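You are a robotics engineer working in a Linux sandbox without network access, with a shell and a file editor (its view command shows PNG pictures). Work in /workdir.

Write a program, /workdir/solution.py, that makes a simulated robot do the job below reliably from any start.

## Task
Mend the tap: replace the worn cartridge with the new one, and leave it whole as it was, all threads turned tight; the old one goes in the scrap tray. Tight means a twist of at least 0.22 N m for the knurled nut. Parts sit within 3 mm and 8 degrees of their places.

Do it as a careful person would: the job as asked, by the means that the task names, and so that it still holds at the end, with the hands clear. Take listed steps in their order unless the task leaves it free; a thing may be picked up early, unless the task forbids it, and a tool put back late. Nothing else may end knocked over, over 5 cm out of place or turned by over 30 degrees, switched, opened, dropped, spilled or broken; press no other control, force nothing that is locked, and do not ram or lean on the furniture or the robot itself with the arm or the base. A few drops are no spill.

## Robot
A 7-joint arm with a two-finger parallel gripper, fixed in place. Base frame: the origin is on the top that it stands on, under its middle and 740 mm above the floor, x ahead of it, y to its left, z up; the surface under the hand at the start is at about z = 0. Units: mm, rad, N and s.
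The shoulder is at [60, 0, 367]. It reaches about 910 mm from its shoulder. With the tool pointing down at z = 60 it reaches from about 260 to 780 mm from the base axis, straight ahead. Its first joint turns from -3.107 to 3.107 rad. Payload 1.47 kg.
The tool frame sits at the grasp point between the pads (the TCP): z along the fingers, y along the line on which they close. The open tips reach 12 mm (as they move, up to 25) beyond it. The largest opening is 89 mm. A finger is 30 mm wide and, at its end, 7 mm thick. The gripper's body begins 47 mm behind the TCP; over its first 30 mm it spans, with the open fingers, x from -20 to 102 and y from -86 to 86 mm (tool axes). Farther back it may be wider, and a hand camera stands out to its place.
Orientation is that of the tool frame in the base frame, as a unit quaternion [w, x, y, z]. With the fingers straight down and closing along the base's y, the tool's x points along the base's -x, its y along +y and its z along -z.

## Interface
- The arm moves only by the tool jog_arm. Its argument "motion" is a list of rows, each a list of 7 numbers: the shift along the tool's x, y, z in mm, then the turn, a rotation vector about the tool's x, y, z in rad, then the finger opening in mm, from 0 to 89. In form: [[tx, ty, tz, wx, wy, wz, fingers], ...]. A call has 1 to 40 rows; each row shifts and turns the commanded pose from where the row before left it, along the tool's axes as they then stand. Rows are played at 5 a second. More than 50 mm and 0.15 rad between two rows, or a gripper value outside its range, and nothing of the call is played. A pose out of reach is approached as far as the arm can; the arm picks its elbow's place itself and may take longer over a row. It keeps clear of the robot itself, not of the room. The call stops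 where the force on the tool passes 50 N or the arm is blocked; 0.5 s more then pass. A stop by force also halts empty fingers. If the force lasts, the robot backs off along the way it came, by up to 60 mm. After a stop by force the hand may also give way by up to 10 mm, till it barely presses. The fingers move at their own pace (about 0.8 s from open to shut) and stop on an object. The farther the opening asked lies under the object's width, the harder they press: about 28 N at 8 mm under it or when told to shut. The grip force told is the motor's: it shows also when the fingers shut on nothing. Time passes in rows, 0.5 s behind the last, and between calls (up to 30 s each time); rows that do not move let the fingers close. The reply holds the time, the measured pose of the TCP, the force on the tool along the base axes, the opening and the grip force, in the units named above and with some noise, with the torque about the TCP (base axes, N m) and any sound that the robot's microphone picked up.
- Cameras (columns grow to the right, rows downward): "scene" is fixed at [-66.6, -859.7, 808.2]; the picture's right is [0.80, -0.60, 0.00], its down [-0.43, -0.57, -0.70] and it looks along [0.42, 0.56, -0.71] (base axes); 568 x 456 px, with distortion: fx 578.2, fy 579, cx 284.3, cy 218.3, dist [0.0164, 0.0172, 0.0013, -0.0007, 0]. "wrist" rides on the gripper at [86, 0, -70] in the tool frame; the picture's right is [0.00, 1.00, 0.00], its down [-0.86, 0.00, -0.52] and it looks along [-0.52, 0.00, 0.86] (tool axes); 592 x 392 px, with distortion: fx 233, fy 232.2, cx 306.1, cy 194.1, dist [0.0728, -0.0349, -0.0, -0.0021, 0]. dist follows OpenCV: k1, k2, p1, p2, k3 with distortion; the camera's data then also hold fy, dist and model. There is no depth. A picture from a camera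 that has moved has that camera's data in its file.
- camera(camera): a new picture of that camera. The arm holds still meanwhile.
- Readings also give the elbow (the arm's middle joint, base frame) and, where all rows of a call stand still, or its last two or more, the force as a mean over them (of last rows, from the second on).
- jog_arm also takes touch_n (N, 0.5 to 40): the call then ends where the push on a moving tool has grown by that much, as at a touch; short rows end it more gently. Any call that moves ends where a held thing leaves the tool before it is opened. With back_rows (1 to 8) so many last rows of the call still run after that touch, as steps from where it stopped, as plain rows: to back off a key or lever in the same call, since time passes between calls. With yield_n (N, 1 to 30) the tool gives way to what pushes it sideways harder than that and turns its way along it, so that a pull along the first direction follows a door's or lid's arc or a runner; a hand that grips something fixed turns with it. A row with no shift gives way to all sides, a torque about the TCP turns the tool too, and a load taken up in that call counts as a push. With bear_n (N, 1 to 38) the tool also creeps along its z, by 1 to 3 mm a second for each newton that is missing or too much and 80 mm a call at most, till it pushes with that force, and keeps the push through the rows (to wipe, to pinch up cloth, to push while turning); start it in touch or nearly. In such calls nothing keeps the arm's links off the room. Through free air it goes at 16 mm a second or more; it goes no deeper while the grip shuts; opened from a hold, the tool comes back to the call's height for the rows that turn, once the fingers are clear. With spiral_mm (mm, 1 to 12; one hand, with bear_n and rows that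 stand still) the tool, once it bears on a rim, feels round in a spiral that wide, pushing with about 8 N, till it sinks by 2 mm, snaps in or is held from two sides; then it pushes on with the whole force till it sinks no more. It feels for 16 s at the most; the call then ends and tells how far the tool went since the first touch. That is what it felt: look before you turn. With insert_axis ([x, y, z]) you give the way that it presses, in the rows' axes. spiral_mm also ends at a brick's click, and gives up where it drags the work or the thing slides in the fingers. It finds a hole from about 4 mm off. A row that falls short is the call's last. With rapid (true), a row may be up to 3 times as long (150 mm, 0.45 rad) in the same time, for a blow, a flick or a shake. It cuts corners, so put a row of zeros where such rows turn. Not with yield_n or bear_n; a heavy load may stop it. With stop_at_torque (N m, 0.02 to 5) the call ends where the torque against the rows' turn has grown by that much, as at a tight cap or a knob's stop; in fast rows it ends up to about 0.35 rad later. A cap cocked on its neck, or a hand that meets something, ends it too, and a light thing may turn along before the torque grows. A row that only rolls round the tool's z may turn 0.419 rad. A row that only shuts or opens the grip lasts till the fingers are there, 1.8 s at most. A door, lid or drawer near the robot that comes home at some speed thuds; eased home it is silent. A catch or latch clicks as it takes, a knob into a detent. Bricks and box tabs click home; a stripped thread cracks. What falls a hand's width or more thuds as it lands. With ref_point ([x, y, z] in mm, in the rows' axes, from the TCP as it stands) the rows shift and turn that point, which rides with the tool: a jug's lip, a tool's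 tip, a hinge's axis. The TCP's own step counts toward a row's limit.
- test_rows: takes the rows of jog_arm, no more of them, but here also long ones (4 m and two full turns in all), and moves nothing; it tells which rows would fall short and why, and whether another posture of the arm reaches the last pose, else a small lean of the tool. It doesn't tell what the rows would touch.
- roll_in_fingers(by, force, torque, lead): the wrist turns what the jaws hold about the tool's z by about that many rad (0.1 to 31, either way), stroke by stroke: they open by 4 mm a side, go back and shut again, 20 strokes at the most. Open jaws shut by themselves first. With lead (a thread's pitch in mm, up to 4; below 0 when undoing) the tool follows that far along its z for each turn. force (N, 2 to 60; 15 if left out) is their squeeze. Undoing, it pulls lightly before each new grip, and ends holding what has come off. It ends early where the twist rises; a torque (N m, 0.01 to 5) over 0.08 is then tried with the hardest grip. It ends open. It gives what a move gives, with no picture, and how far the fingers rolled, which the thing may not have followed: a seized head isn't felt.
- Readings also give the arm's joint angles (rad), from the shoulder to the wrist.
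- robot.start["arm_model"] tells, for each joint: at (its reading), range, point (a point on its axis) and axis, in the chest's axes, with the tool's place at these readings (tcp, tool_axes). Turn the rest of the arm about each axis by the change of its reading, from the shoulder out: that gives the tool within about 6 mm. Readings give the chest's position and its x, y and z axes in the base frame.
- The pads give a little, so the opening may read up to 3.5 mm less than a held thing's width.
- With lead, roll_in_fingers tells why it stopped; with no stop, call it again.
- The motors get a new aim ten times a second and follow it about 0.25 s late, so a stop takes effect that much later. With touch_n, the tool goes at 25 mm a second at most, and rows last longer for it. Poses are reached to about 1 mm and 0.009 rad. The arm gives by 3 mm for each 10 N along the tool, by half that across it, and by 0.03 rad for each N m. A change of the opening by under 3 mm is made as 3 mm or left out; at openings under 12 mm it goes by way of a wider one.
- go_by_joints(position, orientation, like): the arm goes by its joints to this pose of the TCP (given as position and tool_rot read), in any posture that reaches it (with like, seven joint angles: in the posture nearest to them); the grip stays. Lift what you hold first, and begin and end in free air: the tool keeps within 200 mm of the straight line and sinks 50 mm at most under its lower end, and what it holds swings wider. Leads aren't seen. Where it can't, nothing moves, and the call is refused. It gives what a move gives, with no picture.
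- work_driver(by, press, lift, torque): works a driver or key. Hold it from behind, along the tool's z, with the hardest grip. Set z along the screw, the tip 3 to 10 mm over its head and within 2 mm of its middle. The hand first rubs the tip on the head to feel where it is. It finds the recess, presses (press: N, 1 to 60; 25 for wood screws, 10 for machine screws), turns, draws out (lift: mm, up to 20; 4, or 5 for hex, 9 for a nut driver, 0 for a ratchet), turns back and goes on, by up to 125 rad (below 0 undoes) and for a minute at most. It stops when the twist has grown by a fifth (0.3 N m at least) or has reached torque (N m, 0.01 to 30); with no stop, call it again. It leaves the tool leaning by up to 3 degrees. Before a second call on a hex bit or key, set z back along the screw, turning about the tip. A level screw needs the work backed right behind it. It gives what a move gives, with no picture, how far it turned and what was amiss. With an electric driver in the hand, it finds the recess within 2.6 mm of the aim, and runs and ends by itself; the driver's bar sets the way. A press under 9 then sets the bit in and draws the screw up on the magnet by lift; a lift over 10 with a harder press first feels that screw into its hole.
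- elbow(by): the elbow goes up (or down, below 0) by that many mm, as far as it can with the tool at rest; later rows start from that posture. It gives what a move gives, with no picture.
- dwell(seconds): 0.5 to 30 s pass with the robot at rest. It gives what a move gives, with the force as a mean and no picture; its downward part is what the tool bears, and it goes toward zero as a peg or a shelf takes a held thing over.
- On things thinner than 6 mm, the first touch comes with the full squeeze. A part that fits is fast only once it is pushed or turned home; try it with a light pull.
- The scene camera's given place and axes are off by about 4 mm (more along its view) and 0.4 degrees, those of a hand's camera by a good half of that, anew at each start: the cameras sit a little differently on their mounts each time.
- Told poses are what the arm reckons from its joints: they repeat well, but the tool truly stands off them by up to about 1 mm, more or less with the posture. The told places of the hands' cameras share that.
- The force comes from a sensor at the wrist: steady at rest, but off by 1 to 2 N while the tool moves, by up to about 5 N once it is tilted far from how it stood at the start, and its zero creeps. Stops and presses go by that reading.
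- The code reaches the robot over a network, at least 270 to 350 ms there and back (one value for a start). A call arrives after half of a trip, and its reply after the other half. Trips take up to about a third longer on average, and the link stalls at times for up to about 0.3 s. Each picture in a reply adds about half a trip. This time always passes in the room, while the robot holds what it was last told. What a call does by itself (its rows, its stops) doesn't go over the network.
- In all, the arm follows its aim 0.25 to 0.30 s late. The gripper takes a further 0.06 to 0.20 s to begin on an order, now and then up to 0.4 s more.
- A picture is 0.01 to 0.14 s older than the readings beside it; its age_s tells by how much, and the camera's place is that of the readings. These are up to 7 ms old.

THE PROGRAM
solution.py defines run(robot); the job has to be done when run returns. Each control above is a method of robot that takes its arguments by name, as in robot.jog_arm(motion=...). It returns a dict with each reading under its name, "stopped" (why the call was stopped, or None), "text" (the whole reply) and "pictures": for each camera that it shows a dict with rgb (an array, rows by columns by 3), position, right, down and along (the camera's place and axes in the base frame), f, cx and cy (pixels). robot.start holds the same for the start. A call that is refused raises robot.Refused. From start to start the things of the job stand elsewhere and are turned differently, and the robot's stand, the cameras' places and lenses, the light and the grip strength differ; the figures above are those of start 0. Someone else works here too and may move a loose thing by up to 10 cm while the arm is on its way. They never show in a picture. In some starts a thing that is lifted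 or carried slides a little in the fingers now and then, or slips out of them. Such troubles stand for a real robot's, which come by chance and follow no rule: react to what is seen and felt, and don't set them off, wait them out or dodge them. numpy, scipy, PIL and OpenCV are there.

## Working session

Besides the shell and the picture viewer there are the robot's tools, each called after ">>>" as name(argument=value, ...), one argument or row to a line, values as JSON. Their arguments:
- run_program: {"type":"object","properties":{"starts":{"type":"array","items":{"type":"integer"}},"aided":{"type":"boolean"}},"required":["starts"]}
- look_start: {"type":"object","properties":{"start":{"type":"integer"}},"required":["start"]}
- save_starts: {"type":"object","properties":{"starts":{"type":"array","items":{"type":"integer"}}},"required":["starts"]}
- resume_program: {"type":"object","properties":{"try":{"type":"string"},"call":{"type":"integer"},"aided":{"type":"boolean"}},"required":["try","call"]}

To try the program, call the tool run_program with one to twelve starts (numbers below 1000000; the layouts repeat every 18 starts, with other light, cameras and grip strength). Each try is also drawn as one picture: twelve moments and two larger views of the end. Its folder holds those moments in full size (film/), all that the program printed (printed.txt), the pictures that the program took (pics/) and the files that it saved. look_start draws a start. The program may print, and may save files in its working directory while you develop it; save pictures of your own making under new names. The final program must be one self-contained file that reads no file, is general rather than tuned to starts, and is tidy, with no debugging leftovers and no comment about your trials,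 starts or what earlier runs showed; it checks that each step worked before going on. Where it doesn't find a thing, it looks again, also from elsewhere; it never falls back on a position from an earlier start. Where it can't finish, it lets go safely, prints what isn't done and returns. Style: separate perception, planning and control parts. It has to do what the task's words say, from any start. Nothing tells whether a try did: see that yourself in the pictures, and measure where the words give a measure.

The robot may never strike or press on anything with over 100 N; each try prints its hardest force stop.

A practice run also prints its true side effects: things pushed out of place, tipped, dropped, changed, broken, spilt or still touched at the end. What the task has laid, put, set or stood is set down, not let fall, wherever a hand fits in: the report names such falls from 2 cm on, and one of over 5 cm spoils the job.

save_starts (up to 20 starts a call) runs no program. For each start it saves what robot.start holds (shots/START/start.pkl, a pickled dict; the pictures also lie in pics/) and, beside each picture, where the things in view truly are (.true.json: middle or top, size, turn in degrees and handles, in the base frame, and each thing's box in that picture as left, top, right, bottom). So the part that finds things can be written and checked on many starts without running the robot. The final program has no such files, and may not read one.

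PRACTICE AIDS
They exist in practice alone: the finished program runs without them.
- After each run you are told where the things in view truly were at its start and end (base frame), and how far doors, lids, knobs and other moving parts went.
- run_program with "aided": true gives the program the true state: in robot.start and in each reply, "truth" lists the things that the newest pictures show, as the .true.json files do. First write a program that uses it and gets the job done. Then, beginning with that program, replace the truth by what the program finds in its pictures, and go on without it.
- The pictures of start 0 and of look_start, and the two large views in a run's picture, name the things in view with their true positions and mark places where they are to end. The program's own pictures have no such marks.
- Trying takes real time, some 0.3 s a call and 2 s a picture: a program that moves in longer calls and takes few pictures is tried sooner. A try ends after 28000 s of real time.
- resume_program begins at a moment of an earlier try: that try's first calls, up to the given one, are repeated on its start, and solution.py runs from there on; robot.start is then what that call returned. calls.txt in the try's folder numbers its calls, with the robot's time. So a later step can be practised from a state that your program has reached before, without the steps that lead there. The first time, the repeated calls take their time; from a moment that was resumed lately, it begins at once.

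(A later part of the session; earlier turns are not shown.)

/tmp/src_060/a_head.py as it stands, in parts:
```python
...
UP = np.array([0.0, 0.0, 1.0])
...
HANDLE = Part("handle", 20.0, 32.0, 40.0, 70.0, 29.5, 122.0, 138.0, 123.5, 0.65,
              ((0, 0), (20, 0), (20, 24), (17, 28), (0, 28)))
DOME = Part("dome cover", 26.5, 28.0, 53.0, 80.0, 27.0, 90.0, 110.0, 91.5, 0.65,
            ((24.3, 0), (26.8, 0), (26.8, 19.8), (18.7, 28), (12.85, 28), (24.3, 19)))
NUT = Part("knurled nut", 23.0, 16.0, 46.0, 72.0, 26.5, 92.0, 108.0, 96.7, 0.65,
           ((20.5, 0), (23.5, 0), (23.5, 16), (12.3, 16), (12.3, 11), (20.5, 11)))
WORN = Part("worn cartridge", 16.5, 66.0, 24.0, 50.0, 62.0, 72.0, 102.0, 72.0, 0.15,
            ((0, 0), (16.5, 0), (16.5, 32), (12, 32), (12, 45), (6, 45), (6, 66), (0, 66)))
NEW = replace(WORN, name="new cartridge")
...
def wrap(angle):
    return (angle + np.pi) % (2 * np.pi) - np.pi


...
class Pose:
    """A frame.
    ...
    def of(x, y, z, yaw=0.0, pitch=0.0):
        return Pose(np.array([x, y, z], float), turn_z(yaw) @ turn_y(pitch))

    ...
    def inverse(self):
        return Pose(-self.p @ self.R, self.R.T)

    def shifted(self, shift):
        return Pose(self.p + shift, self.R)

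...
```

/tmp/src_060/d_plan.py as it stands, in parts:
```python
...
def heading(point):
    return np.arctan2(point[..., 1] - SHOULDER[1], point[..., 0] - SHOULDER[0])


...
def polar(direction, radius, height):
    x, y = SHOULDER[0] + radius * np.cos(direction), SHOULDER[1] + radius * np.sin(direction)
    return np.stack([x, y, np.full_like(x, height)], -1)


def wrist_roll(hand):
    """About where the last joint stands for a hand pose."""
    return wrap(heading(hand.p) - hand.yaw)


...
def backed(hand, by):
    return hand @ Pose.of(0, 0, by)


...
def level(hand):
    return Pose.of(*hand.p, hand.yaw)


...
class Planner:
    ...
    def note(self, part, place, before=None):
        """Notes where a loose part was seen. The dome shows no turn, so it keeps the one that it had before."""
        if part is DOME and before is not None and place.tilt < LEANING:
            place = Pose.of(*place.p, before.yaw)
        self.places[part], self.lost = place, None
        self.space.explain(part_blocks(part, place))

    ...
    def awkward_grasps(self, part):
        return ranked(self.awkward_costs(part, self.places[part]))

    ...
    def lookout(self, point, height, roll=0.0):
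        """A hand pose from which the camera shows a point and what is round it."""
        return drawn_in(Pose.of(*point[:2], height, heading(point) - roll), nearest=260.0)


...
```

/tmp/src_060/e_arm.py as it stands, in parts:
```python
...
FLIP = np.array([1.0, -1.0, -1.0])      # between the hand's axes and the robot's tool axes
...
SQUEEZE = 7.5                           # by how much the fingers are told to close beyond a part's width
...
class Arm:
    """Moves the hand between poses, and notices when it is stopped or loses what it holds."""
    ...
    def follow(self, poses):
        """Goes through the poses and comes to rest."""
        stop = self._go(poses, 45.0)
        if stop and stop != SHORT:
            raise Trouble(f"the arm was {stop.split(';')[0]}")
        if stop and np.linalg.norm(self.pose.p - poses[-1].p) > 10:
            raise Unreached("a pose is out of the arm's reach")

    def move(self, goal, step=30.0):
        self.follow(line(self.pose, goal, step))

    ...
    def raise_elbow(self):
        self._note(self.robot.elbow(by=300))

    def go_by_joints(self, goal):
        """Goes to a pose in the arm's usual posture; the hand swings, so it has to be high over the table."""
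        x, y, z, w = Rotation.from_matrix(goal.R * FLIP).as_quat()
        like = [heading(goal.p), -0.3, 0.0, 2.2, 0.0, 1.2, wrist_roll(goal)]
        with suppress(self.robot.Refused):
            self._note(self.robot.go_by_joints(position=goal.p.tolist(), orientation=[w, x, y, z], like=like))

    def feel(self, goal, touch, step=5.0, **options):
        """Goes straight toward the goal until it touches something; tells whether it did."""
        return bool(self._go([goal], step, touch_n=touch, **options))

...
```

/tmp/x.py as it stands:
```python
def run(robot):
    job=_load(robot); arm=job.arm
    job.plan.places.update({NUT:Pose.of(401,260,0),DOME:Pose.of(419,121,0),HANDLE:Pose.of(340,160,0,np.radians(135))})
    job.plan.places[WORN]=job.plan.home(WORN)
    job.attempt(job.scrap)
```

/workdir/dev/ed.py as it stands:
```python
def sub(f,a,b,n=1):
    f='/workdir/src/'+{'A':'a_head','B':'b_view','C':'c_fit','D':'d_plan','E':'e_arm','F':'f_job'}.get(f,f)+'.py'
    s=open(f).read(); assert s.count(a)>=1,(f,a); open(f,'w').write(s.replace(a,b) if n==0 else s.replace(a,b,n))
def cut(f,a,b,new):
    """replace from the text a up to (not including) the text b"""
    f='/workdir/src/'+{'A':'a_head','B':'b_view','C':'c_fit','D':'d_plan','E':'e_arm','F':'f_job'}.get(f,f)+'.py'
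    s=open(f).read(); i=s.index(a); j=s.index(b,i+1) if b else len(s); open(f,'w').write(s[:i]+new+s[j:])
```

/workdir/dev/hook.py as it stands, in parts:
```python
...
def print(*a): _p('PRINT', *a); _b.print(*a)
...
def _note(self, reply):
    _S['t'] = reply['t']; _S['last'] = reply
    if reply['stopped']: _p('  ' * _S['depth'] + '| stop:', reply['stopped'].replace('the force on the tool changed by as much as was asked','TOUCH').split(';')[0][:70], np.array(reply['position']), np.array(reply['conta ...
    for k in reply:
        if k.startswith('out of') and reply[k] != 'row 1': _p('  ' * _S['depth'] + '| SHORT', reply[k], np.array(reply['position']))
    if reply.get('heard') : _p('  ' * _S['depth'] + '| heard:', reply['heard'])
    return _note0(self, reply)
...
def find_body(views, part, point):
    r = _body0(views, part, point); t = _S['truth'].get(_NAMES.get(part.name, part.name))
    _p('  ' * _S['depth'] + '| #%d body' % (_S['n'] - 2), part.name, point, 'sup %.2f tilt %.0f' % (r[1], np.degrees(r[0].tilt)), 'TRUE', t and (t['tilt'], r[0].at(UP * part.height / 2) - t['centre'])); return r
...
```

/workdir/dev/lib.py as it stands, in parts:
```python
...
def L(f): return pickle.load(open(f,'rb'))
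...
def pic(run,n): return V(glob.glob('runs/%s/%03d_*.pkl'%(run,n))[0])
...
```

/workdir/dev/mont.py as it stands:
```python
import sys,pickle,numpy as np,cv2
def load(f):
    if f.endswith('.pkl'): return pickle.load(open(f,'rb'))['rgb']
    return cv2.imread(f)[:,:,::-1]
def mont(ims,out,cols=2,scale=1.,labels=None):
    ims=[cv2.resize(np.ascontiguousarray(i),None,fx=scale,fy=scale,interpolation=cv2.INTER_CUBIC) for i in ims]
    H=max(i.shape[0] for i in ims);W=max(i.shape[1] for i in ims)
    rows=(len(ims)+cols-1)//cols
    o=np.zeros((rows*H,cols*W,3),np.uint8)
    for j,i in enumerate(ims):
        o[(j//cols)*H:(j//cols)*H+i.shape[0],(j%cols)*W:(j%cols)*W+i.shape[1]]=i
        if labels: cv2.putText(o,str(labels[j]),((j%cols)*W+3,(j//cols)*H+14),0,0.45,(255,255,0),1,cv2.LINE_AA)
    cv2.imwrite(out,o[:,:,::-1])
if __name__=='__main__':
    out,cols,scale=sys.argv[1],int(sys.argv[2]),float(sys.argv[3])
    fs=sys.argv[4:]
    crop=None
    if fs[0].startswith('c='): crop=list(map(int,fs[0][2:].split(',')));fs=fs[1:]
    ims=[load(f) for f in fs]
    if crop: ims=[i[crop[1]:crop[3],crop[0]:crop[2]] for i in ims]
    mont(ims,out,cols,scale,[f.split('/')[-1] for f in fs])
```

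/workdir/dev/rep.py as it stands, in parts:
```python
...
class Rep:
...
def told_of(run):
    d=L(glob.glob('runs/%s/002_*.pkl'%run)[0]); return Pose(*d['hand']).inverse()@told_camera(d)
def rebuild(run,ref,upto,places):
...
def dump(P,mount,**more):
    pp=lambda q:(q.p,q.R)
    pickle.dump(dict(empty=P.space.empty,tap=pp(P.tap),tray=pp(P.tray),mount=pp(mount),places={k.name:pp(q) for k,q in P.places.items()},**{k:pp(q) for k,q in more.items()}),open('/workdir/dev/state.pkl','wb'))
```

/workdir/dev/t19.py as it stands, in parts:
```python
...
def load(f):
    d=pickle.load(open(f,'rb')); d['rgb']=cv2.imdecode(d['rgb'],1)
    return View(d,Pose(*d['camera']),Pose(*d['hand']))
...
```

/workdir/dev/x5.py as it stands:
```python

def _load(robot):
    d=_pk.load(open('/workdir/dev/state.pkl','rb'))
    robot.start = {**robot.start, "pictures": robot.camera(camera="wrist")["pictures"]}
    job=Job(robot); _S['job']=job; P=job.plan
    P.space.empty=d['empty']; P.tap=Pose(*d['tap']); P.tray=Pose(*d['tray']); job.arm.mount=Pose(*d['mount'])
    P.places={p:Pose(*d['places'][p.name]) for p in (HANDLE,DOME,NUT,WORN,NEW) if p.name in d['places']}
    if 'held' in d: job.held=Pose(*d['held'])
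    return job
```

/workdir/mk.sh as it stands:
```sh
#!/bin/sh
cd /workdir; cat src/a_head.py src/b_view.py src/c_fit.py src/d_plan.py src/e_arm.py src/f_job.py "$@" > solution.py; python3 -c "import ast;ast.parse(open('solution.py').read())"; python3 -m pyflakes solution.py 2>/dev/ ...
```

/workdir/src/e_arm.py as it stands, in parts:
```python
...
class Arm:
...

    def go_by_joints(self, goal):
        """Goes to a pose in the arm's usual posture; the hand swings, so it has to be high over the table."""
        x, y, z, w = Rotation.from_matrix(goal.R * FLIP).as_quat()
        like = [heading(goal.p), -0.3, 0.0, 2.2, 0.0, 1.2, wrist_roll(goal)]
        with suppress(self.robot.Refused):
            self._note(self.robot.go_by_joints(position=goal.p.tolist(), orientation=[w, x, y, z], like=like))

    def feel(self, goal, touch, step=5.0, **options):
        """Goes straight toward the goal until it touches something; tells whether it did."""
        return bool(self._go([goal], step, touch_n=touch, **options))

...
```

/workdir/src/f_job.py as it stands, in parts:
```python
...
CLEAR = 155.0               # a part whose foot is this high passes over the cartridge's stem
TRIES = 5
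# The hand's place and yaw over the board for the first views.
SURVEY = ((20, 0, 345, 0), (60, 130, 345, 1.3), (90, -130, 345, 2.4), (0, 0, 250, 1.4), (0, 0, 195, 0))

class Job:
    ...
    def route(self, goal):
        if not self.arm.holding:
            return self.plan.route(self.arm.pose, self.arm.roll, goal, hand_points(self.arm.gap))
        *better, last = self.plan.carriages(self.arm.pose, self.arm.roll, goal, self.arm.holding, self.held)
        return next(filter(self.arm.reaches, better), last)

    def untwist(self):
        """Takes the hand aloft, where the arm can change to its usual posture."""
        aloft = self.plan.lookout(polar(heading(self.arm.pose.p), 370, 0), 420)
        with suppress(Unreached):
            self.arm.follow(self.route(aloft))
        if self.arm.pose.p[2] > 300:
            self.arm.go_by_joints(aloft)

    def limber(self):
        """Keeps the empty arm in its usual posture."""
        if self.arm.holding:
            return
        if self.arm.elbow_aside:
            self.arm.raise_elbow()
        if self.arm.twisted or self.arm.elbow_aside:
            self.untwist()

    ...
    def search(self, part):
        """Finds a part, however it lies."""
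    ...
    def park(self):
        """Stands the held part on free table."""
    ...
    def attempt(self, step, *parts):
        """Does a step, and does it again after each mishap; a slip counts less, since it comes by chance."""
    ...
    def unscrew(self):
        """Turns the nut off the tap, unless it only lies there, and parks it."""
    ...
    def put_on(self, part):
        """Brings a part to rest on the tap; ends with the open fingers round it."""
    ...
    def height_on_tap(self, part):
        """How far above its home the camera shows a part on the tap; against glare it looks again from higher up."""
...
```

```bash
cd /workdir; ./mk.sh dev/hook.py dev/x5.py /tmp/x.py; cp /tmp/x.py dev/x6.py
```

```text
(no output)
```

>>> resume_program(
  try="056_start283",
  call=104,
  aided=true,
)

```text
start 283: the program ran to its end; ended at 456 s after 50 calls; force stops 0; side effects: none; picture: runs/061_start283/film.png
truly, at the start (base frame, mm): new cartridge middle [350.0, 50.0, 33.0], turned 148.0 degrees; dome cover middle [407.0, -53.0, 104.0], turned -135.0 degrees; tap handle middle [387.0, -34.0, 138.0], turned -135.0 degrees; scrap top [557.0, 192.0, 4.0], turned -121.0 degrees; scrap tray middle [557.0, 192.0, 13.0], turned -121.0 degrees; tap leaflet middle [672.0, -69.0, 133.0], turned -120.0 degrees
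truly, at the end (base frame, mm): new cartridge middle [350.0, 50.0, 33.0], turned 148.0 degrees; knurled nut middle [401.0, 260.0, 8.0], turned 29.0 degrees; dome cover middle [419.0, 121.0, 14.0], turned 165.0 degrees; tap handle middle [321.0, 180.0, 16.0], turned -135.0 degrees; worn cartridge middle [553.0, 202.0, 37.0], turned -165.0 degrees; scrap top [557.0, 192.0, 4.0], turned -121.0 degrees; scrap tray middle [557.0, 192.0, 13.0], turned -121.0 degrees; tap leaflet middle [672.0, -69.0, 133.0], turned -120.0 degrees
Mishap: the worn cartridge was not where the fingers reached for it.
```

```bash
cd /workdir; grep -v "^ *travel\|WOUND\|ROLL" runs/061*/log.txt | cut -c1-170 | head -50; cat runs/056_start287/calls.txt | sed -n 170,200p | cut -c1-200; cat runs/056_start287/printed.txt; ls runs/057_start287 runs/058_start287 | head -30
```

```text
scrap t=339
  take_from_tap t=339 worn cartridge 
    reach_round t=339 worn cartridge 
    note_grip t=353 worn cartridge [406.7 -52.6  72. ] y135 p-0 r-2.5
      RAISED Missed the worn cartridge was not where the fingers reached for it
    RAISED Missed the worn cartridge was not where the fingers reached for it
  RAISED Missed the worn cartridge was not where the fingers reached for it
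PRINT Mishap: the worn cartridge was not where the fingers reached for it.
recover t=356 
  search t=360 worn cartridge
    inspect t=362 worn cartridge 
      | #1 body worn cartridge [406.7 -52.6  70. ] sup 0.40 tilt 21 TRUE (20, array([ 1.2, -0.8, -0.4]))
scrap t=379
  take_loose t=379 worn cartridge
    take_awkward t=379 worn cartridge
      choose t=379 
        -> [410.7 -53.6 129.7] y-13 p-0 r0.1
  choose t=401 
    -> [549.9 203.4  38.8] y-34 p-21 r1.0
    | way 1,1,125 28,1,125 55,1,125 69,1,113 83,1,101 78,-12,71 74,-26,71 71,-41,53 68,-56,53 66,-71,53 64,-86,53 63,-102,53 62,-117,53 62,-133,53 62,-149,53 63,-165,53 6
  see_tray t=417
    -> [559. 190.   0.] y58 p-0 r-0.6
  set_down t=417 [549.9 203.4  38.8] y-34 p-21 r1.0
    | stop: stopped in row 15: TOUCH [549.7 203.5  38.7] [ 0.1 -0.7  0.7] 32.7
    | stop: stopped in row 3: TOUCH [549.8 203.5  38.7] [ 0.2 -0.7  0.3] 32.7
    check_hold t=426
    -> True
  search t=431 worn cartridge
    | #5 find worn cartridge (200, 0.0) sup 0.34 [474.8  53.4   0. ] err [-127.6 -107.5   -5. ] -105deg tilt 0
    | #5 strays [[547.0, 196.0]] TRUE [553.0, 202.0, 37.0]
    inspect t=436 worn cartridge 
      | #6 body worn cartridge [546.9 196.1   0. ] sup 0.55 tilt 0 TRUE (0, array([ 1.1, -1.3, -0.8]))
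170 514.8 s jog_arm
171 515.1 s camera
172 521.1 s jog_arm
173 521.4 s camera
174 529.0 s jog_arm
175 529.3 s camera
176 534.7 s elbow
177 535.1 s test_rows
178 536.8 s jog_arm
179 539.6 s jog_arm
180 544.3 s jog_arm
181 547.4 s jog_arm
182 549.0 s jog_arm
183 550.2 s jog_arm
184 551.7 s jog_arm
185 553.9 s jog_arm
186 556.0 s jog_arm
187 561.2 s test_rows
188 563.9 s test_rows
189 566.8 s test_rows
190 569.5 s test_rows
191 572.4 s test_rows
192 575.3 s test_rows
193 578.1 s test_rows
194 580.9 s test_rows
195 583.6 s test_rows
196 586.4 s test_rows
197 589.3 s test_rows
198 592.1 s test_rows
199 597.4 s jog_arm
200 602.8 s test_rows
Mishap: the new cartridge slipped out of the fingers.
Mishap: the arm reaches no fitting pose.
Mishap: the arm reaches no fitting pose.
Mishap: the arm reaches no fitting pose.
Mishap: the arm reaches no fitting pose.
Mishap: the arm reaches no fitting pose.
Gave up fitting the new cartridge: the arm reaches no fitting pose.
Not done: fitting the new cartridge; tightening the nut; pressing on the dome cover; pressing on the handle.
runs/057_start287:
001_survey.pkl
002_survey.pkl
003_survey.pkl
004_survey.pkl
005_survey.pkl
006_survey.pkl
007_note_grip.pkl
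008_park.pkl
009_check_hold.pkl
010_note_grip.pkl
011_park.pkl
012_check_hold.pkl
013_unscrew.pkl
014_note_grip.pkl
015_park.pkl
016_check_hold.pkl
017_note_grip.pkl
018_see_tray.pkl
019_check_hold.pkl
020_sightings.pkl
021_inspect.pkl
022_inspect.pkl
023_inspect.pkl
024_see_lug.pkl
025_see_lug.pkl
026_take_standing.pkl
027_take_standing.pkl
028_take_standing.pkl
029_note_grip.pkl
```

```bash
cd /workdir; ls runs/056_start287/pics | grep png | tail -14; cat runs/058_start287/log.txt | head -20 | cut -c1-200; cat runs/058_start287/printed.txt | head; grep -n "set_down\|^survey" runs/057_start287/log.txt | head; cat /tmp/t28.out
```

```text
152_wrist.png
154_wrist.png
156_wrist.png
160_wrist.png
170_wrist.png
172_wrist.png
174_wrist.png
177_wrist.png
179_wrist.png
193_wrist.png
203_wrist.png
205_wrist.png
208_wrist.png
210_wrist.png
PRINT [513.7 -70.6  78.8] 1.81897898411013 [2.079, -0.705, -2.272, 2.21, -0.942, 0.658, -1.321] [ 200.  -168.9  568.1]
PRINT [430.3 467.8  26.3] y52 p-60 r0.0 24 would fall short: row 19, 24 (row 19: joint 1 at its end (1 is at the shoulder); short by 30.0 mm and 0.035 rad; another posture of the arm reaches the last 
['[519.4 -57.7  88.6] y103 p0 r-1.9', '[529.6 -31.2 118.6] y100 p0 r-1.8', '[538.2  -3.7 148.6] y97 p0 r-1.7', '[545.3  24.7 148.6] y94 p0 r-1.6', '[550.6  53.9 160.6] y91 p0 r-1.5', '[554.1  83.9 172
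PRINT [430.6 487.6  26.3] y53 p-60 r0.0 25 would fall short: row 19, 20, 21, 25 (row 19: joint 1 at its end (1 is at the shoulder); short by 24.0 mm and 0.035 rad; another posture of the arm reaches t
['[519.5 -58.2  88.6] y103 p0 r-1.9', '[530.1 -32.7 118.6] y100 p0 r-1.8', '[539.3  -6.2 148.6] y97 p0 r-1.7', '[546.9  21.3 148.6] y95 p0 r-1.6', '[553.   49.6 160.6] y92 p0 r-1.5', '[557.3  78.7 172
PRINT [410.9 487.3  26.3] y54 p-60 r0.0 25 would fall short: row 19, 20, 21, 25 (row 19: joint 1 at its end (1 is at the shoulder); short by 19.0 mm and 0.017 rad; another posture of the arm reaches t
['[519.2 -57.9  88.6] y103 p0 r-1.9', '[529.2 -31.7 118.6] y100 p0 r-1.8', '[537.7  -4.5 148.6] y98 p0 r-1.7', '[544.6  23.5 148.6] y95 p0 r-1.6', '[549.8  52.3 160.6] y92 p0 r-1.5', '[553.3  81.8 172
PRINT [432.5 486.3  26.3] y61 p-60 r-0.2 25 would fall short: row 19, 20, 21 (row 19: joint 1 at its end (1 is at the shoulder); short by 23.0 mm and 0.017 rad; another posture of the arm reaches the 
['[519.5 -58.3  88.6] y103 p0 r-1.9', '[530.1 -32.9 118.6] y101 p0 r-1.8', '[539.3  -6.4 148.6] y99 p0 r-1.7', '[547.   21.  148.6] y96 p0 r-1.6', '[553.1  49.2 160.6] y94 p0 r-1.5', '[557.5  78.1 172
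[513.7 -70.6  78.8] 1.81897898411013 [2.079, -0.705, -2.272, 2.21, -0.942, 0.658, -1.321] [ 200.  -168.9  568.1]
[430.3 467.8  26.3] y52 p-60 r0.0 24 would fall short: row 19, 24 (row 19: joint 1 at its end (1 is at the shoulder); short by 30.0 mm and 0.035 rad; another posture of the arm reaches the last pose)
[430.6 487.6  26.3] y53 p-60 r0.0 25 would fall short: row 19, 20, 21, 25 (row 19: joint 1 at its end (1 is at the shoulder); short by 24.0 mm and 0.035 rad; another posture of the arm reaches the last pose)
[410.9 487.3  26.3] y54 p-60 r0.0 25 would fall short: row 19, 20, 21, 25 (row 19: joint 1 at its end (1 is at the shoulder); short by 19.0 mm and 0.017 rad; another posture of the arm reaches the last pose)
[432.5 486.3  26.3] y61 p-60 r-0.2 25 would fall short: row 19, 20, 21 (row 19: joint 1 at its end (1 is at the shoulder); short by 23.0 mm and 0.017 rad; another posture of the arm reaches the last pose)
32:      set_down t=58 [300.2 180.   29.6] y15 p-1 r0.4
57:      set_down t=99 [380.3 260.3  27.8] y45 p-0 r-0.1
86:      set_down t=264 [239.9 280.4  27.3] y166 p-0 r-1.9
106:    set_down t=316 [539.7 369.8  65.9] y12 p0 r0.4
255
```

```bash
cd /workdir; cat > /tmp/t3.py <<'E'
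exec(open('dev/rep.py').read())
run='056_start287'
d=pic('057_start287',22).d
places={p:Pose(*d['places'][p.name]) for p in (HANDLE,DOME,NUT) }
places[WORN]=Pose.of(540,370,4)
P,view,mount=rebuild(run,'057_start287',174,places)
vs=[view(n) for n in (170,172,174)]
for v in vs: print(v.hand.p)
c=np.mean([v.hand.p for v in vs],0)*[1,1,0]
pl,s=find_body(vs,NEW,c); print(pl.p,np.degrees(pl.tilt),s)
P.note(NEW,pl)
hs=P.awkward_grasps(NEW)
for h in hs[:5]: print(h.p,h.yaw,h.pitch, level(backed(h.shifted(UP*8),45)).p)
h=min(hs,key=lambda h: np.linalg.norm(level(backed(h.shifted(UP*8),45)).p-[513.7,-70.6,78.8])+30*abs(wrap(h.yaw-1.819))); print(h.p)
del P.places[NEW]
dump(P,mount,held=h.inverse()@pl)
E
python3 /tmp/t3.py; cat > /tmp/x.py <<'E'
def run(robot):
    job=_load(robot); arm=job.arm
    arm.opening=33-SQUEEZE; arm.holding=NEW
    job.park(); job.search(NEW)
    job.attempt(job.fit_cartridge)
E
./mk.sh dev/hook.py dev/x5.py /tmp/x.py
```

```text
[333.05 -44.25 199.23]
[331.37 -44.32 199.98]
[298.71  16.58 134.56]
[243.28   8.99  32.08] 98.26416249300442 0.3565984349385691
[269.74  28.13  45.34] 2.1972102913480454 -0.0 [269.74  28.13  98.34]
[264.54  24.37  44.99] -2.5151786890366443 -0.55 [283.59  38.16  91.35]
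[261.22  21.97  46.84] -2.5151786890366443 -0.30000000000000004 [272.    29.77  97.83]
[272.86  23.82  44.54] 2.1972102913480454 -0.30000000000000004 [280.66  13.05  95.53]
[262.17  38.59  39.88] -0.9443823622417479 -0.7999999999999999 [243.25  64.75  79.23]
[278.62  15.86  37.07]
```

```bash
cd /workdir; cat > /tmp/t4.py <<'E'
exec(open('dev/rep.py').read())
run='056_start287'
told=told_of('057_start287'); r=Rep(run)
for f in r.files[-22:]:
    n=int(f.split('/')[-1][:3]); v=r.view(n,told,told); print(n,v.hand.p,'%.2f'%v.hand.yaw, json.load(open(f[:-4]+'.json')).get('t'))
E
python3 /tmp/t4.py; grep -n camera runs/056_start287/calls.txt | tail -22 | tr '\n' ' '
```

```text
123 [541.47 367.96 106.55] 0.21 None
128 [540.89 368.93  65.71] 0.21 None
133 [541.65 369.69 200.49] 0.66 None
135 [534.65 350.02 109.81] -1.64 None
138 [548.85 374.07 110.11] 0.64 None
140 [521.77 368.41 110.32] 2.96 None
145 [ 261.96 -129.83  190.29] -0.57 None
147 [338.41 -82.82 189.96] -2.56 None
152 [ 269.16 -129.83  149.91] 1.39 None
154 [ 268.51 -129.55  114.75] 1.39 None
156 [ 269.8  -130.07   61.32] 1.40 None
160 [ 268.86 -129.78   62.83] 1.40 None
170 [333.05 -44.25 199.23] -0.15 None
172 [331.37 -44.32 199.98] -2.36 None
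174 [298.71  16.58 134.56] -2.17 None
177 [299.92  29.86 109.83] 0.14 None
179 [295.12  45.89 110.01] 2.43 None
193 [ 522.64 -107.09   76.88] 1.81 None
203 [ 524.48 -117.88  199.79] -0.24 None
205 [ 506.51 -110.56  109.85] -2.51 None
208 [ 535.64 -105.8   109.78] -0.22 None
210 [512.45 -87.38 128.62] 2.08 None
97:97 324.1 s camera 101:101 332.3 s camera 106:106 340.9 s camera 108:108 347.8 s camera 110:110 354.1 s camera 112:112 360.4 s camera 116:116 377.8 s camera 118:118 383.7 s camera 122:122 396.4 s camera 124:124 399.7 s camera 126:126 403.5 s camera 130:130 408.6 s camera 139:139 425.9 s camera 141:141 431.7 s camera 143:143 435.0 s camera 145:145 441.2 s camera 147:147 447.4 s camera 160:160 487.8 s camera 169:169 508.3 s camera 171:171 515.1 s camera 173:173 521.4 s camera 175:175 529.3 s camera 
```

```bash
cd /workdir; sed -i 's/,174,places/,210,places/; s/(170,172,174)/(205,208,210)/' /tmp/t3.py; python3 /tmp/t3.py
```

```text
[ 506.51 -110.56  109.85]
[ 535.64 -105.8   109.78]
[512.45 -87.38 128.62]
[ 524.86 -118.55   16.42] 90.52461976798453 0.8313174679304656
[518.5  -93.4   31.89] 1.8184876904392246 0.5200000000000001 [513.02 -71.72  78.94]
[ 520.7  -102.07   34.26] 1.8184876904392246 -0.0 [ 520.7  -102.07   87.26]
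[519.39 -96.91  33.46] 1.8184876904392246 0.30000000000000004 [516.13 -84.02  84.45]
[519.39 -96.91  33.46] -1.3231049631505682 -0.30000000000000004 [516.13 -84.02  84.45]
[ 522.   -107.23   33.46] 1.8184876904392246 -0.30000000000000004 [ 525.26 -120.12   84.45]
[518.5  -93.4   31.89]
```

>>> resume_program(
  try="056_start287",
  call=186,
  aided=true,
)

```text
start 287: the program crashed; ended at 617 s after 18 calls; force stops 0; side effects: fx cartridge is still touched; picture: runs/062_start287/film.png
truly, at the start (base frame, mm): new cartridge middle [267.0, -130.0, 33.0], turned -71.0 degrees; dome cover middle [407.0, 88.0, 104.0], turned -135.0 degrees; tap handle middle [387.0, 108.0, 138.0], turned -135.0 degrees; scrap top [534.0, 368.0, 4.0], turned -140.0 degrees; scrap tray middle [534.0, 368.0, 13.0], turned -140.0 degrees
truly, at the end (base frame, mm): new cartridge middle [454.0, 455.0, 69.0], turned 121.0 degrees; knurled nut middle [240.0, 279.0, 8.0], turned 19.0 degrees; dome cover middle [380.0, 259.0, 14.0], turned -135.0 degrees; tap handle middle [274.0, 172.0, 16.0], turned -75.0 degrees; worn cartridge middle [540.0, 371.0, 37.0], turned -138.0 degrees; scrap top [534.0, 368.0, 4.0], turned -140.0 degrees; scrap tray middle [534.0, 368.0, 13.0], turned -140.0 degrees; tap leaflet middle [742.0, 127.0, 133.0], turned -133.0 degrees
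truly, parts that move: tool box lid turns from 0 (shut) to 105 (open) degrees: -0 at the start, -0 to -0 on the way, -0 at the end
Traceback (most recent call last):
  File "solution.py", line 2159, in run
    job.park(); job.search(NEW)
    ~~~~~~~~^^
  File "solution.py", line 2129, in _w
    r = fn(self, *a, **k)
  File "solution.py", line 1781, in park
    self.travel(self.above(hand))
    ~~~~~~~~~~~^^^^^^^^^^^^^^^^^^
  File "solution.py", line 2129, in _w
    r = fn(self, *a, **k)
  File "solution.py", line 1504, in travel
    self.arm.follow(self.route(goal))
    ~~~~~~~~~~~~~~~^^^^^^^^^^^^^^^^^^
  File "solution.py", line 1351, in follow
    raise Unreached("a pose is out of the arm's reach")
<run_path>.Unreached: a pose is out of the arm's reach
```

```bash
cd /workdir; cut -c1-420 runs/062*/log.txt | head -50; cat runs/062*/calls.txt | tail -20; cat /tmp/t28.out
```

```text
park t=556
  choose t=556 
    untwist t=556
      go_by_joints t=600 [425.6 -56.9 420. ] y-9 p-0 r0.0
    -> [430.3 467.8  26.1] y52 p-60 r0.0
  travel t=600 [430.3 467.8  68.1] y52 p-60 r0.0
    | way -102,98,360 -102,98,326 -102,98,292 -102,98,258 -102,98,225 -102,98,191 -102,98,157 -102,98,123 -102,98,90 -102,98,56 -100,87,56 -99,75,56 -97,63,56 -95,52,56 -92,40,56 -88,28,56 -85,16,56 -80,4,62 -76,-7,62 -71,-18,62 -65,-30,62 -59,-42,62 -53,-54,62 -49,-59,80 -46,-65,98 -38,-77,98 -30,-88,98 -22,-99,98 -13,-110,98 -9,-116,80 -4,-121,62 5,-132,62 15,-142,62 26,-152,62 37,-162,56 48,-172,56 60,-181,56 72,-
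    | SHORT row 9 (row 9: joint 1 at its end (1 is at the shoulder); short by 9.0 mm and 0.017 rad) [442.8 445.3  82.3]
    RAISED Unreached a pose is out of the arm's reach
  RAISED Unreached a pose is out of the arm's reach
184 551.7 s jog_arm
185 553.9 s jog_arm
186 556.0 s jog_arm
187 556.3 s camera
188 561.6 s test_rows
189 564.5 s test_rows
190 567.3 s test_rows
191 570.0 s test_rows
192 572.6 s test_rows
193 575.3 s test_rows
194 578.1 s test_rows
195 580.8 s test_rows
196 583.5 s test_rows
197 586.4 s test_rows
198 589.2 s test_rows
199 592.1 s test_rows
200 599.6 s jog_arm
201 602.9 s test_rows
202 614.3 s jog_arm
203 616.9 s jog_arm
255
```

```bash
cd /workdir; cat > /tmp/x.py <<'E'
def run(robot):
    job=_load(robot); arm=job.arm
    arm.opening=33-SQUEEZE; arm.holding=NEW
    print(arm.pose.p, arm.joints, arm.elbow)
    for r,z,roll in ((370,420,0),(370,420,-1.5),(450,350,0),(450,350,1.0),(450,350,-1.0)):
        goal=job.plan.lookout(polar(heading(arm.pose.p), r, 0), z, roll)
        x, y, z, w = Rotation.from_matrix(goal.R * FLIP).as_quat()
        like = [heading(goal.p), -0.3, 0.0, 2.2, 0.0, 1.2, wrist_roll(goal)]
        try:
            arm._note(robot.go_by_joints(position=goal.p.tolist(), orientation=[w, x, y, z], like=like)); print('ok',goal.p,arm.joints)
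        except robot.Refused as e: print('refused',goal.p,e)
E
./mk.sh dev/hook.py dev/x5.py /tmp/x.py
```

```text
(no output)
```

>>> resume_program(
  try="062_start287",
  call=200,
  aided=true,
)

```text
start 287: the program ran to its end; ended at 602 s after 6 calls; force stops 0; side effects: fx cartridge is still touched; picture: runs/063_start287/film.png
truly, at the start (base frame, mm): new cartridge middle [267.0, -130.0, 33.0], turned -71.0 degrees; dome cover middle [407.0, 88.0, 104.0], turned -135.0 degrees; tap handle middle [387.0, 108.0, 138.0], turned -135.0 degrees; scrap top [534.0, 368.0, 4.0], turned -140.0 degrees; scrap tray middle [534.0, 368.0, 13.0], turned -140.0 degrees
truly, at the end (base frame, mm): new cartridge middle [437.0, -60.0, 409.0], turned 58.0 degrees; knurled nut middle [240.0, 279.0, 8.0], turned 19.0 degrees; dome cover middle [380.0, 259.0, 14.0], turned -135.0 degrees; tap handle middle [274.0, 172.0, 16.0], turned -75.0 degrees; worn cartridge middle [540.0, 371.0, 37.0], turned -138.0 degrees; scrap top [534.0, 368.0, 4.0], turned -140.0 degrees
truly, parts that move: tool box lid turns from 0 (shut) to 105 (open) degrees: -0 at the start, -0 to -0 on the way, -0 at the end
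[424.  -57.  420.1] [2.166, 0.496, -2.498, 2.135, 0.293, 1.421, -0.278] [ 29.  102.  644.9]
refused [425.5 -57.2 420. ] it found no way there; nothing moved
refused [425.5 -57.2 420. ] it found no way there; nothing moved
refused [504.6 -69.6 350. ] it found no way there; nothing moved
refused [504.6 -69.6 350. ] it found no way there; nothing moved
refused [504.6 -69.6 350. ] it found no way there; nothing moved
```

```bash
cd /workdir; ls shots | head -3; cat > /tmp/t5.py <<'E'
exec(open('dev/lib.py').read())
s=L(sorted(glob.glob('shots/*/start.pkl'))[0]); m=s['arm_model']
print({k:v for k,v in m.items() if k!='joints'})
for j in m.get('joints',[]): print(j)
E
python3 /tmp/t5.py; grep -h -A3 "go_by_joints" runs/0[45]*/log.txt | cut -c1-160 | head -40; cat /tmp/t28.out
```

```text
0
1
10
{'at': [-1.02102, -0.54, 0.09146, 2.44364, 0.04992, 1.23639, 2.18271], 'range': [[-3.05433, 3.05433], [-2.02458, 2.05949], [-3.05433, 3.05433], [-0.05236, 3.15905], [-3.05433, 3.05433], [-1.65806, 3.10669], [-3.05433, 3.05433]], 'point': [[60.0, 0.0, 0.0], [60.0, 0.0, 0.0], [-18.7, 128.4, 251.3], [8.8, 92.7, 278.2], [212.4, -190.7, 239.0], [212.4, -190.7, 239.0], [256.1, -252.9, 142.0]], 'axis': [[0.0, 0.0, 1.0], [0.8526, 0.5226, 0.0], [-0.2687, 0.4384, 0.8577], [0.8081, 0.5871, -0.0469], [0.5427, -0.7732, -0.3281], [0.8185, 0.5745, 0.0001], [0.0002, -0.0001, -1.0]], 'slides': [False, False, False, False, False, False, False], 'tcp': [256.1, -252.9, -7.8], 'tool_axes': [[-1.0, 0.0, -0.0002], [0.0, 1.0, -0.0001], [0.0002, -0.0001, -1.0]]}
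255
```

```bash
cd /workdir; grep -l "untwist" runs/*/log.txt | head -20; grep -c go_by_joints runs/*/calls.txt | grep -v ":0" | head -20; grep -n -B2 -A14 "def untwist" /tmp/src_053/*.py | cut -d: -f2- | head -60
```

```text
runs/032_start101/log.txt
runs/042_start3/log.txt
runs/043_start227/log.txt
runs/043_start232/log.txt
runs/043_start234/log.txt
runs/044_start13/log.txt
runs/045_start13/log.txt
runs/045_start16/log.txt
runs/048_start243/log.txt
runs/049_start252/log.txt
runs/054_start268/log.txt
runs/062_start287/log.txt
runs/032_start101/calls.txt:1
runs/042_start3/calls.txt:1
runs/043_start227/calls.txt:1
runs/043_start232/calls.txt:1
runs/043_start234/calls.txt:1
runs/044_start13/calls.txt:1
runs/045_start13/calls.txt:3
runs/045_start16/calls.txt:3
runs/048_start243/calls.txt:1
runs/049_start252/calls.txt:1
runs/054_start268/calls.txt:1
runs/056_start283/calls.txt:1
runs/056_start286/calls.txt:1
runs/056_start288/calls.txt:1
runs/056_start289/calls.txt:1
runs/056_start291/calls.txt:1
/tmp/src_053/e_arm.py-129-        self._note(self.robot.elbow(by=300))
/tmp/src_053/e_arm.py-130-
131:    def untwist(self, goal):
/tmp/src_053/e_arm.py-132-        """Goes to a pose in the arm's usual posture; the hand swings, so it has to be high over the table."""
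/tmp/src_053/e_arm.py-133-        x, y, z, w = Rotation.from_matrix(goal.R * FLIP).as_quat()
/tmp/src_053/e_arm.py-134-        like = [heading(goal.p), -0.3, 0.0, 2.2, 0.0, 1.2, wrist_roll(goal)]

/tmp/src_053/e_arm.py-136-            self._note(self.robot.go_by_joints(position=goal.p.tolist(), orientation=[w, x, y, z], like=like))
/tmp/src_053/e_arm.py-137-

/tmp/src_053/e_arm.py-139-        """Goes straight toward the goal until it touches something; tells whether it did."""
/tmp/src_053/e_arm.py-140-        return bool(self._go([goal], step, touch_n=touch, **options))
/tmp/src_053/e_arm.py-141-

/tmp/src_053/e_arm.py-143-        """Creeps the last bit onto a pose."""

/tmp/src_053/e_arm.py-145-            miss = goal.p - self.pose.p
```

```bash
cd /workdir; cat > /tmp/e.py <<'E'
exec(open('/workdir/dev/ed.py').read())
cut('F','    def untwist(self):','    def limber(self):','''    def untwist(self):
        """Takes the hand aloft, where the arm can change to its usual posture."""
        for radius, height in ALOFT:
            aloft = self.plan.lookout(polar(heading(self.arm.pose.p), radius, 0), height)
            with suppress(Unreached):
                self.arm.follow(self.route(aloft))
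            self.arm.raise_elbow()
            if self.arm.pose.p[2] > 300 and self.arm.go_by_joints(aloft):
                return

''')
sub('F','''TRIES = 5
''','''TRIES = 5
ALOFT = ((370, 420), (470, 400))    # radii and heights of the hand; at the second the upper arm can stand upright
''')
cut('E','    def go_by_joints(self, goal):','    def feel(self','''    def go_by_joints(self, goal):
        """Goes to a pose in the arm's usual posture, if it can; the hand swings, so it has to be high up."""
        x, y, z, w = Rotation.from_matrix(goal.R * FLIP).as_quat()
        like = [heading(goal.p), -0.2, 0.0, 2.1, 0.0, 1.2, wrist_roll(goal)]
        with suppress(self.robot.Refused):
            self._note(self.robot.go_by_joints(position=goal.p.tolist(), orientation=[w, x, y, z], like=like))
        return not self.twisted

''')
E
python3 /tmp/e.py; cat > /tmp/x.py <<'E'
def run(robot):
    job=_load(robot); arm=job.arm
    arm.opening=33-SQUEEZE; arm.holding=NEW
    print(arm.pose.p, arm.joints, arm.elbow)
    job.untwist()
    print(arm.pose.p, arm.joints, arm.elbow)
    job.park(); job.search(NEW)
    job.attempt(job.fit_cartridge)
E
./mk.sh dev/hook.py dev/x5.py /tmp/x.py
```

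```text
(no output)
```

>>> resume_program(
  try="062_start287",
  call=200,
  aided=true,
)

```text
start 287: the program crashed; ended at 634 s after 10 calls; force stops 0; side effects: fx cartridge is still touched; picture: runs/064_start287/film.png
truly, at the start (base frame, mm): new cartridge middle [267.0, -130.0, 33.0], turned -71.0 degrees; dome cover middle [407.0, 88.0, 104.0], turned -135.0 degrees; tap handle middle [387.0, 108.0, 138.0], turned -135.0 degrees; scrap top [534.0, 368.0, 4.0], turned -140.0 degrees; scrap tray middle [534.0, 368.0, 13.0], turned -140.0 degrees
truly, at the end (base frame, mm): new cartridge middle [461.0, 451.0, 69.0], turned 116.0 degrees; knurled nut middle [240.0, 279.0, 8.0], turned 19.0 degrees; dome cover middle [380.0, 259.0, 14.0], turned -135.0 degrees; tap handle middle [274.0, 172.0, 16.0], turned -75.0 degrees; worn cartridge middle [540.0, 371.0, 37.0], turned -138.0 degrees; scrap top [534.0, 368.0, 4.0], turned -140.0 degrees; scrap tray middle [534.0, 368.0, 13.0], turned -140.0 degrees; tap leaflet middle [742.0, 127.0, 133.0], turned -133.0 degrees
[424.  -57.  420.1] [2.166, 0.496, -2.498, 2.135, 0.293, 1.421, -0.278] [ 29.  102.  644.9]
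[524.2 -72.8 401. ] [2.044, 0.056, -2.224, 1.868, 0.047, 1.307, -0.035] [103.9   5.1 661. ]
Traceback (most recent call last):
  File "solution.py", line 2166, in run
    job.park(); job.search(NEW)
    ~~~~~~~~^^
  File "solution.py", line 2133, in _w
    r = fn(self, *a, **k)
  File "solution.py", line 1785, in park
    self.travel(self.above(hand))
    ~~~~~~~~~~~^^^^^^^^^^^^^^^^^^
  File "solution.py", line 2133, in _w
    r = fn(self, *a, **k)
  File "solution.py", line 1508, in travel
    self.arm.follow(self.route(goal))
    ~~~~~~~~~~~~~~~^^^^^^^^^^^^^^^^^^
  File "solution.py", line 1351, in follow
    raise Unreached("a pose is out of the arm's reach")
<run_path>.Unreached: a pose is out of the arm's reach
```

```bash
cd /workdir; tail -11 runs/064*/calls.txt; cat > /tmp/x.py <<'E'
def run(robot):
    job=_load(robot); arm=job.arm
    arm.opening=33-SQUEEZE; arm.holding=NEW
    goal=job.plan.lookout(polar(heading(arm.pose.p), 470, 0), 400)
    arm.move(goal); arm.raise_elbow()
    print(arm.pose.p, arm.joints, arm.elbow)
    x, y, z, w = Rotation.from_matrix(goal.R * FLIP).as_quat()
    h=heading(goal.p)
    for like in ([h,0,0,1.87,0,1.3,0],[h+0.7,0,-0.7,1.87,0,1.3,0],[h+1.5,0,-1.5,1.87,0,1.3,0],[h+0.7,0,-0.7,1.87,0,1.3,0],[h,0,0,1.87,0,1.3,0],None):
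        try:
            r=robot.go_by_joints(position=goal.p.tolist(), orientation=[w, x, y, z], **({'like':like} if like else {})); arm._note(r); print('ok',like,arm.joints,r['text'][:100])
        except robot.Refused as e: print('refused',like,e)
E
./mk.sh dev/hook.py dev/x5.py /tmp/x.py
```

```text
198 589.2 s test_rows
199 592.1 s test_rows
200 599.6 s jog_arm
201 600.0 s camera
202 605.7 s jog_arm
203 607.2 s elbow
204 614.0 s jog_arm
205 615.2 s elbow
206 620.2 s test_rows
207 631.7 s jog_arm
208 633.5 s jog_arm
```

>>> resume_program(
  try="062_start287",
  call=200,
  aided=true,
)

```text
start 287: the program ran to its end; ended at 615 s after 9 calls; force stops 0; side effects: fx cartridge is still touched; picture: runs/065_start287/film.png
truly, at the start (base frame, mm): new cartridge middle [267.0, -130.0, 33.0], turned -71.0 degrees; dome cover middle [407.0, 88.0, 104.0], turned -135.0 degrees; tap handle middle [387.0, 108.0, 138.0], turned -135.0 degrees; scrap top [534.0, 368.0, 4.0], turned -140.0 degrees; scrap tray middle [534.0, 368.0, 13.0], turned -140.0 degrees
truly, at the end (base frame, mm): new cartridge middle [538.0, -76.0, 389.0], turned 58.0 degrees; knurled nut middle [240.0, 279.0, 8.0], turned 19.0 degrees; dome cover middle [380.0, 259.0, 14.0], turned -135.0 degrees; tap handle middle [274.0, 172.0, 16.0], turned -75.0 degrees; worn cartridge middle [540.0, 371.0, 37.0], turned -138.0 degrees; scrap top [534.0, 368.0, 4.0], turned -140.0 degrees; tap leaflet middle [742.0, 127.0, 133.0], turned -133.0 degrees
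[525.  -72.8 400.3] [2.063, 0.049, -2.239, 1.864, 0.042, 1.307, -0.03] [105.    4.  661.1]
ok [np.float64(-0.1553319468053776), 0, 0, 1.87, 0, 1.3, 0] [-0.131, -0.03, -0.026, 1.864, 0.005, 1.309, -0.003] t: 606.8
position: [524.7, -72.6, 400.0]
tool_rot: [-0.003, 0.997, -0.078, -0.001]
contact_force: [0
ok [np.float64(0.5446680531946224), 0, -0.7, 1.87, 0, 1.3, 0] [0.297, -0.035, -0.442, 1.864, -0.017, 1.309, 0.014] t: 608.5
position: [524.3, -72.2, 400.6]
tool_rot: [0.002, 0.997, -0.078, 0.0]
contact_force: [0.4, 
ok [np.float64(1.3446680531946225), 0, -1.5, 1.87, 0, 1.3, 0] [1.178, -0.119, -1.272, 1.866, -0.119, 1.314, 0.093] t: 610.6
position: [524.0, -73.3, 399.9]
tool_rot: [0.001, 0.997, -0.078, -0.001]
contact_force: [0.
ok [np.float64(0.5446680531946224), 0, -0.7, 1.87, 0, 1.3, 0] [0.555, -0.042, -0.695, 1.868, -0.03, 1.307, 0.023] t: 612.4
position: [524.3, -72.2, 399.7]
tool_rot: [0.001, 0.997, -0.078, -0.001]
contact_force: [0.
ok [np.float64(-0.1553319468053776), 0, 0, 1.87, 0, 1.3, 0] [0.232, -0.035, -0.379, 1.866, -0.014, 1.307, 0.01] t: 614.2
position: [524.2, -72.7, 400.1]
tool_rot: [0.001, 0.997, -0.078, 0.0]
contact_force: [0.5, 
ok None [0.232, -0.035, -0.38, 1.866, -0.014, 1.307, 0.01] t: 615.3
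position: [524.2, -72.7, 400.2]
tool_rot: [0.001, 0.997, -0.078, 0.0]
contact_force: [0.4,
```

```bash
cd /workdir; cat > /tmp/e.py <<'E'
exec(open('/workdir/dev/ed.py').read())
sub('E','like = [heading(goal.p), -0.2, 0.0, 2.1, 0.0, 1.2, wrist_roll(goal)]','like = [heading(goal.p), 0.0, 0.0, 1.87, 0.0, 1.3, wrist_roll(goal)]')
E
python3 /tmp/e.py; cat > /tmp/x.py <<'E'
def run(robot):
    job=_load(robot); arm=job.arm
    arm.opening=33-SQUEEZE; arm.holding=NEW
    print(arm.pose.p, arm.joints, arm.elbow)
    job.untwist()
    print(arm.pose.p, arm.joints, arm.elbow)
    job.park(); job.search(NEW)
    job.attempt(job.fit_cartridge)
E
./mk.sh dev/hook.py dev/x5.py /tmp/x.py; cat /tmp/t28.out
```

```text
255
```

>>> resume_program(
  try="062_start287",
  call=200,
  aided=true,
)

```text
start 287: the program crashed; ended at 613 s after 5 calls; force stops 0; side effects: none; picture: runs/066_start287/film.png
truly, at the start (base frame, mm): new cartridge middle [267.0, -130.0, 33.0], turned -71.0 degrees; dome cover middle [407.0, 88.0, 104.0], turned -135.0 degrees; tap handle middle [387.0, 108.0, 138.0], turned -135.0 degrees; scrap top [534.0, 368.0, 4.0], turned -140.0 degrees; scrap tray middle [534.0, 368.0, 13.0], turned -140.0 degrees
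truly, at the end (base frame, mm): new cartridge middle [637.0, -97.0, 19.0], turned 82.0 degrees; knurled nut middle [240.0, 279.0, 8.0], turned 19.0 degrees; dome cover middle [380.0, 259.0, 14.0], turned -135.0 degrees; tap handle middle [274.0, 172.0, 16.0], turned -75.0 degrees; worn cartridge middle [540.0, 371.0, 37.0], turned -138.0 degrees; scrap top [534.0, 368.0, 4.0], turned -140.0 degrees; tap leaflet middle [742.0, 127.0, 133.0], turned -133.0 degrees
[424.  -57.  420.1] [2.166, 0.496, -2.498, 2.135, 0.293, 1.421, -0.278] [ 29.  102.  644.9]
Traceback (most recent call last):
  File "solution.py", line 2164, in run
    job.untwist()
    ~~~~~~~~~~~^^
  File "solution.py", line 2133, in _w
    r = fn(self, *a, **k)
  File "solution.py", line 1492, in untwist
    self.arm.follow(self.route(aloft))
    ~~~~~~~~~~~~~~~^^^^^^^^^^^^^^^^^^^
  File "solution.py", line 1347, in follow
    stop = self._go(poses, 45.0)
  File "solution.py", line 1339, in _go
    stop = self._play(self._rows(poses) + self._still(), **options)
  File "solution.py", line 1324, in _play
    if self._note(self.robot.jog_arm(motion=rows[first:first + 40], **options)):
       ~~~~~~~~~~^^^^^^^^^^^^^^^^^^^^^^^^^^^^^^^^^^^^^^^^^^^^^^^^^^^^^^^^^^^^^^
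  File "solution.py", line 2081, in _note
    return _note0(self, reply)
  File "solution.py", line 1299, in _note
    raise Dropped(part)
<run_path>.Dropped: the new cartridge slipped out of the fingers
```

>>> resume_program(
  try="062_start287",
  call=200,
  aided=true,
)

```text
start 287: the program ran to its end; ended at 759 s after 60 calls; force stops 0; side effects: none; picture: runs/067_start287/film.png
truly, at the start (base frame, mm): new cartridge middle [267.0, -130.0, 33.0], turned -71.0 degrees; dome cover middle [407.0, 88.0, 104.0], turned -135.0 degrees; tap handle middle [387.0, 108.0, 138.0], turned -135.0 degrees; scrap top [534.0, 368.0, 4.0], turned -140.0 degrees; scrap tray middle [534.0, 368.0, 13.0], turned -140.0 degrees
truly, at the end (base frame, mm): new cartridge middle [406.0, 89.0, 105.0], turned -134.0 degrees; knurled nut middle [240.0, 279.0, 8.0], turned 19.0 degrees; dome cover middle [380.0, 259.0, 14.0], turned -135.0 degrees; tap handle middle [274.0, 172.0, 16.0], turned -75.0 degrees; worn cartridge middle [540.0, 371.0, 37.0], turned -138.0 degrees; scrap top [534.0, 368.0, 4.0], turned -140.0 degrees; tap leaflet middle [742.0, 127.0, 133.0], turned -133.0 degrees; scrap tray middle [534.0, 368.0, 13.0], turned -140.0 degrees
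[424.  -57.  420.1] [2.166, 0.496, -2.498, 2.135, 0.293, 1.421, -0.278] [ 29.  102.  644.9]
[524.2 -73.3 399.9] [-0.108, -0.03, -0.051, 1.864, 0.003, 1.309, -0.003] [103.  -7. 661.]
```

```bash
cd /workdir; cat > dev/x7.py <<'E'

_snap0=Arm.heard_snap
Arm.heard_snap=lambda self:(_snap0(self),False)[1]
_cnt={}
_press0=Job.press
def _press(self,part,force):
    _cnt[part]=_cnt.get(part,0)+1
    return False if _cnt[part]<=3 else _press0(self,part,force)
Job.press=_press
_cu0=Arm.comes_up
def _cu(self,part):
    z=self.pose.p[2]; r=_cu0(self,part); print('comes_up',part.name,r,'%.1f'%(self.pose.p[2]-z),self.force); return r
Arm.comes_up=_cu
_fn0=Job.fit_nut
def _fn(self):
    if 'nut' not in _cnt:
        _cnt['nut']=1; self.put_on(NUT); print('height',self.height_on_tap(NUT)); self.unscrew()
    _fn0(self)
Job.fit_nut=_fn
E
./mk.sh dev/hook.py dev/x7.py; cat /tmp/t28.out
```

```text
255
```

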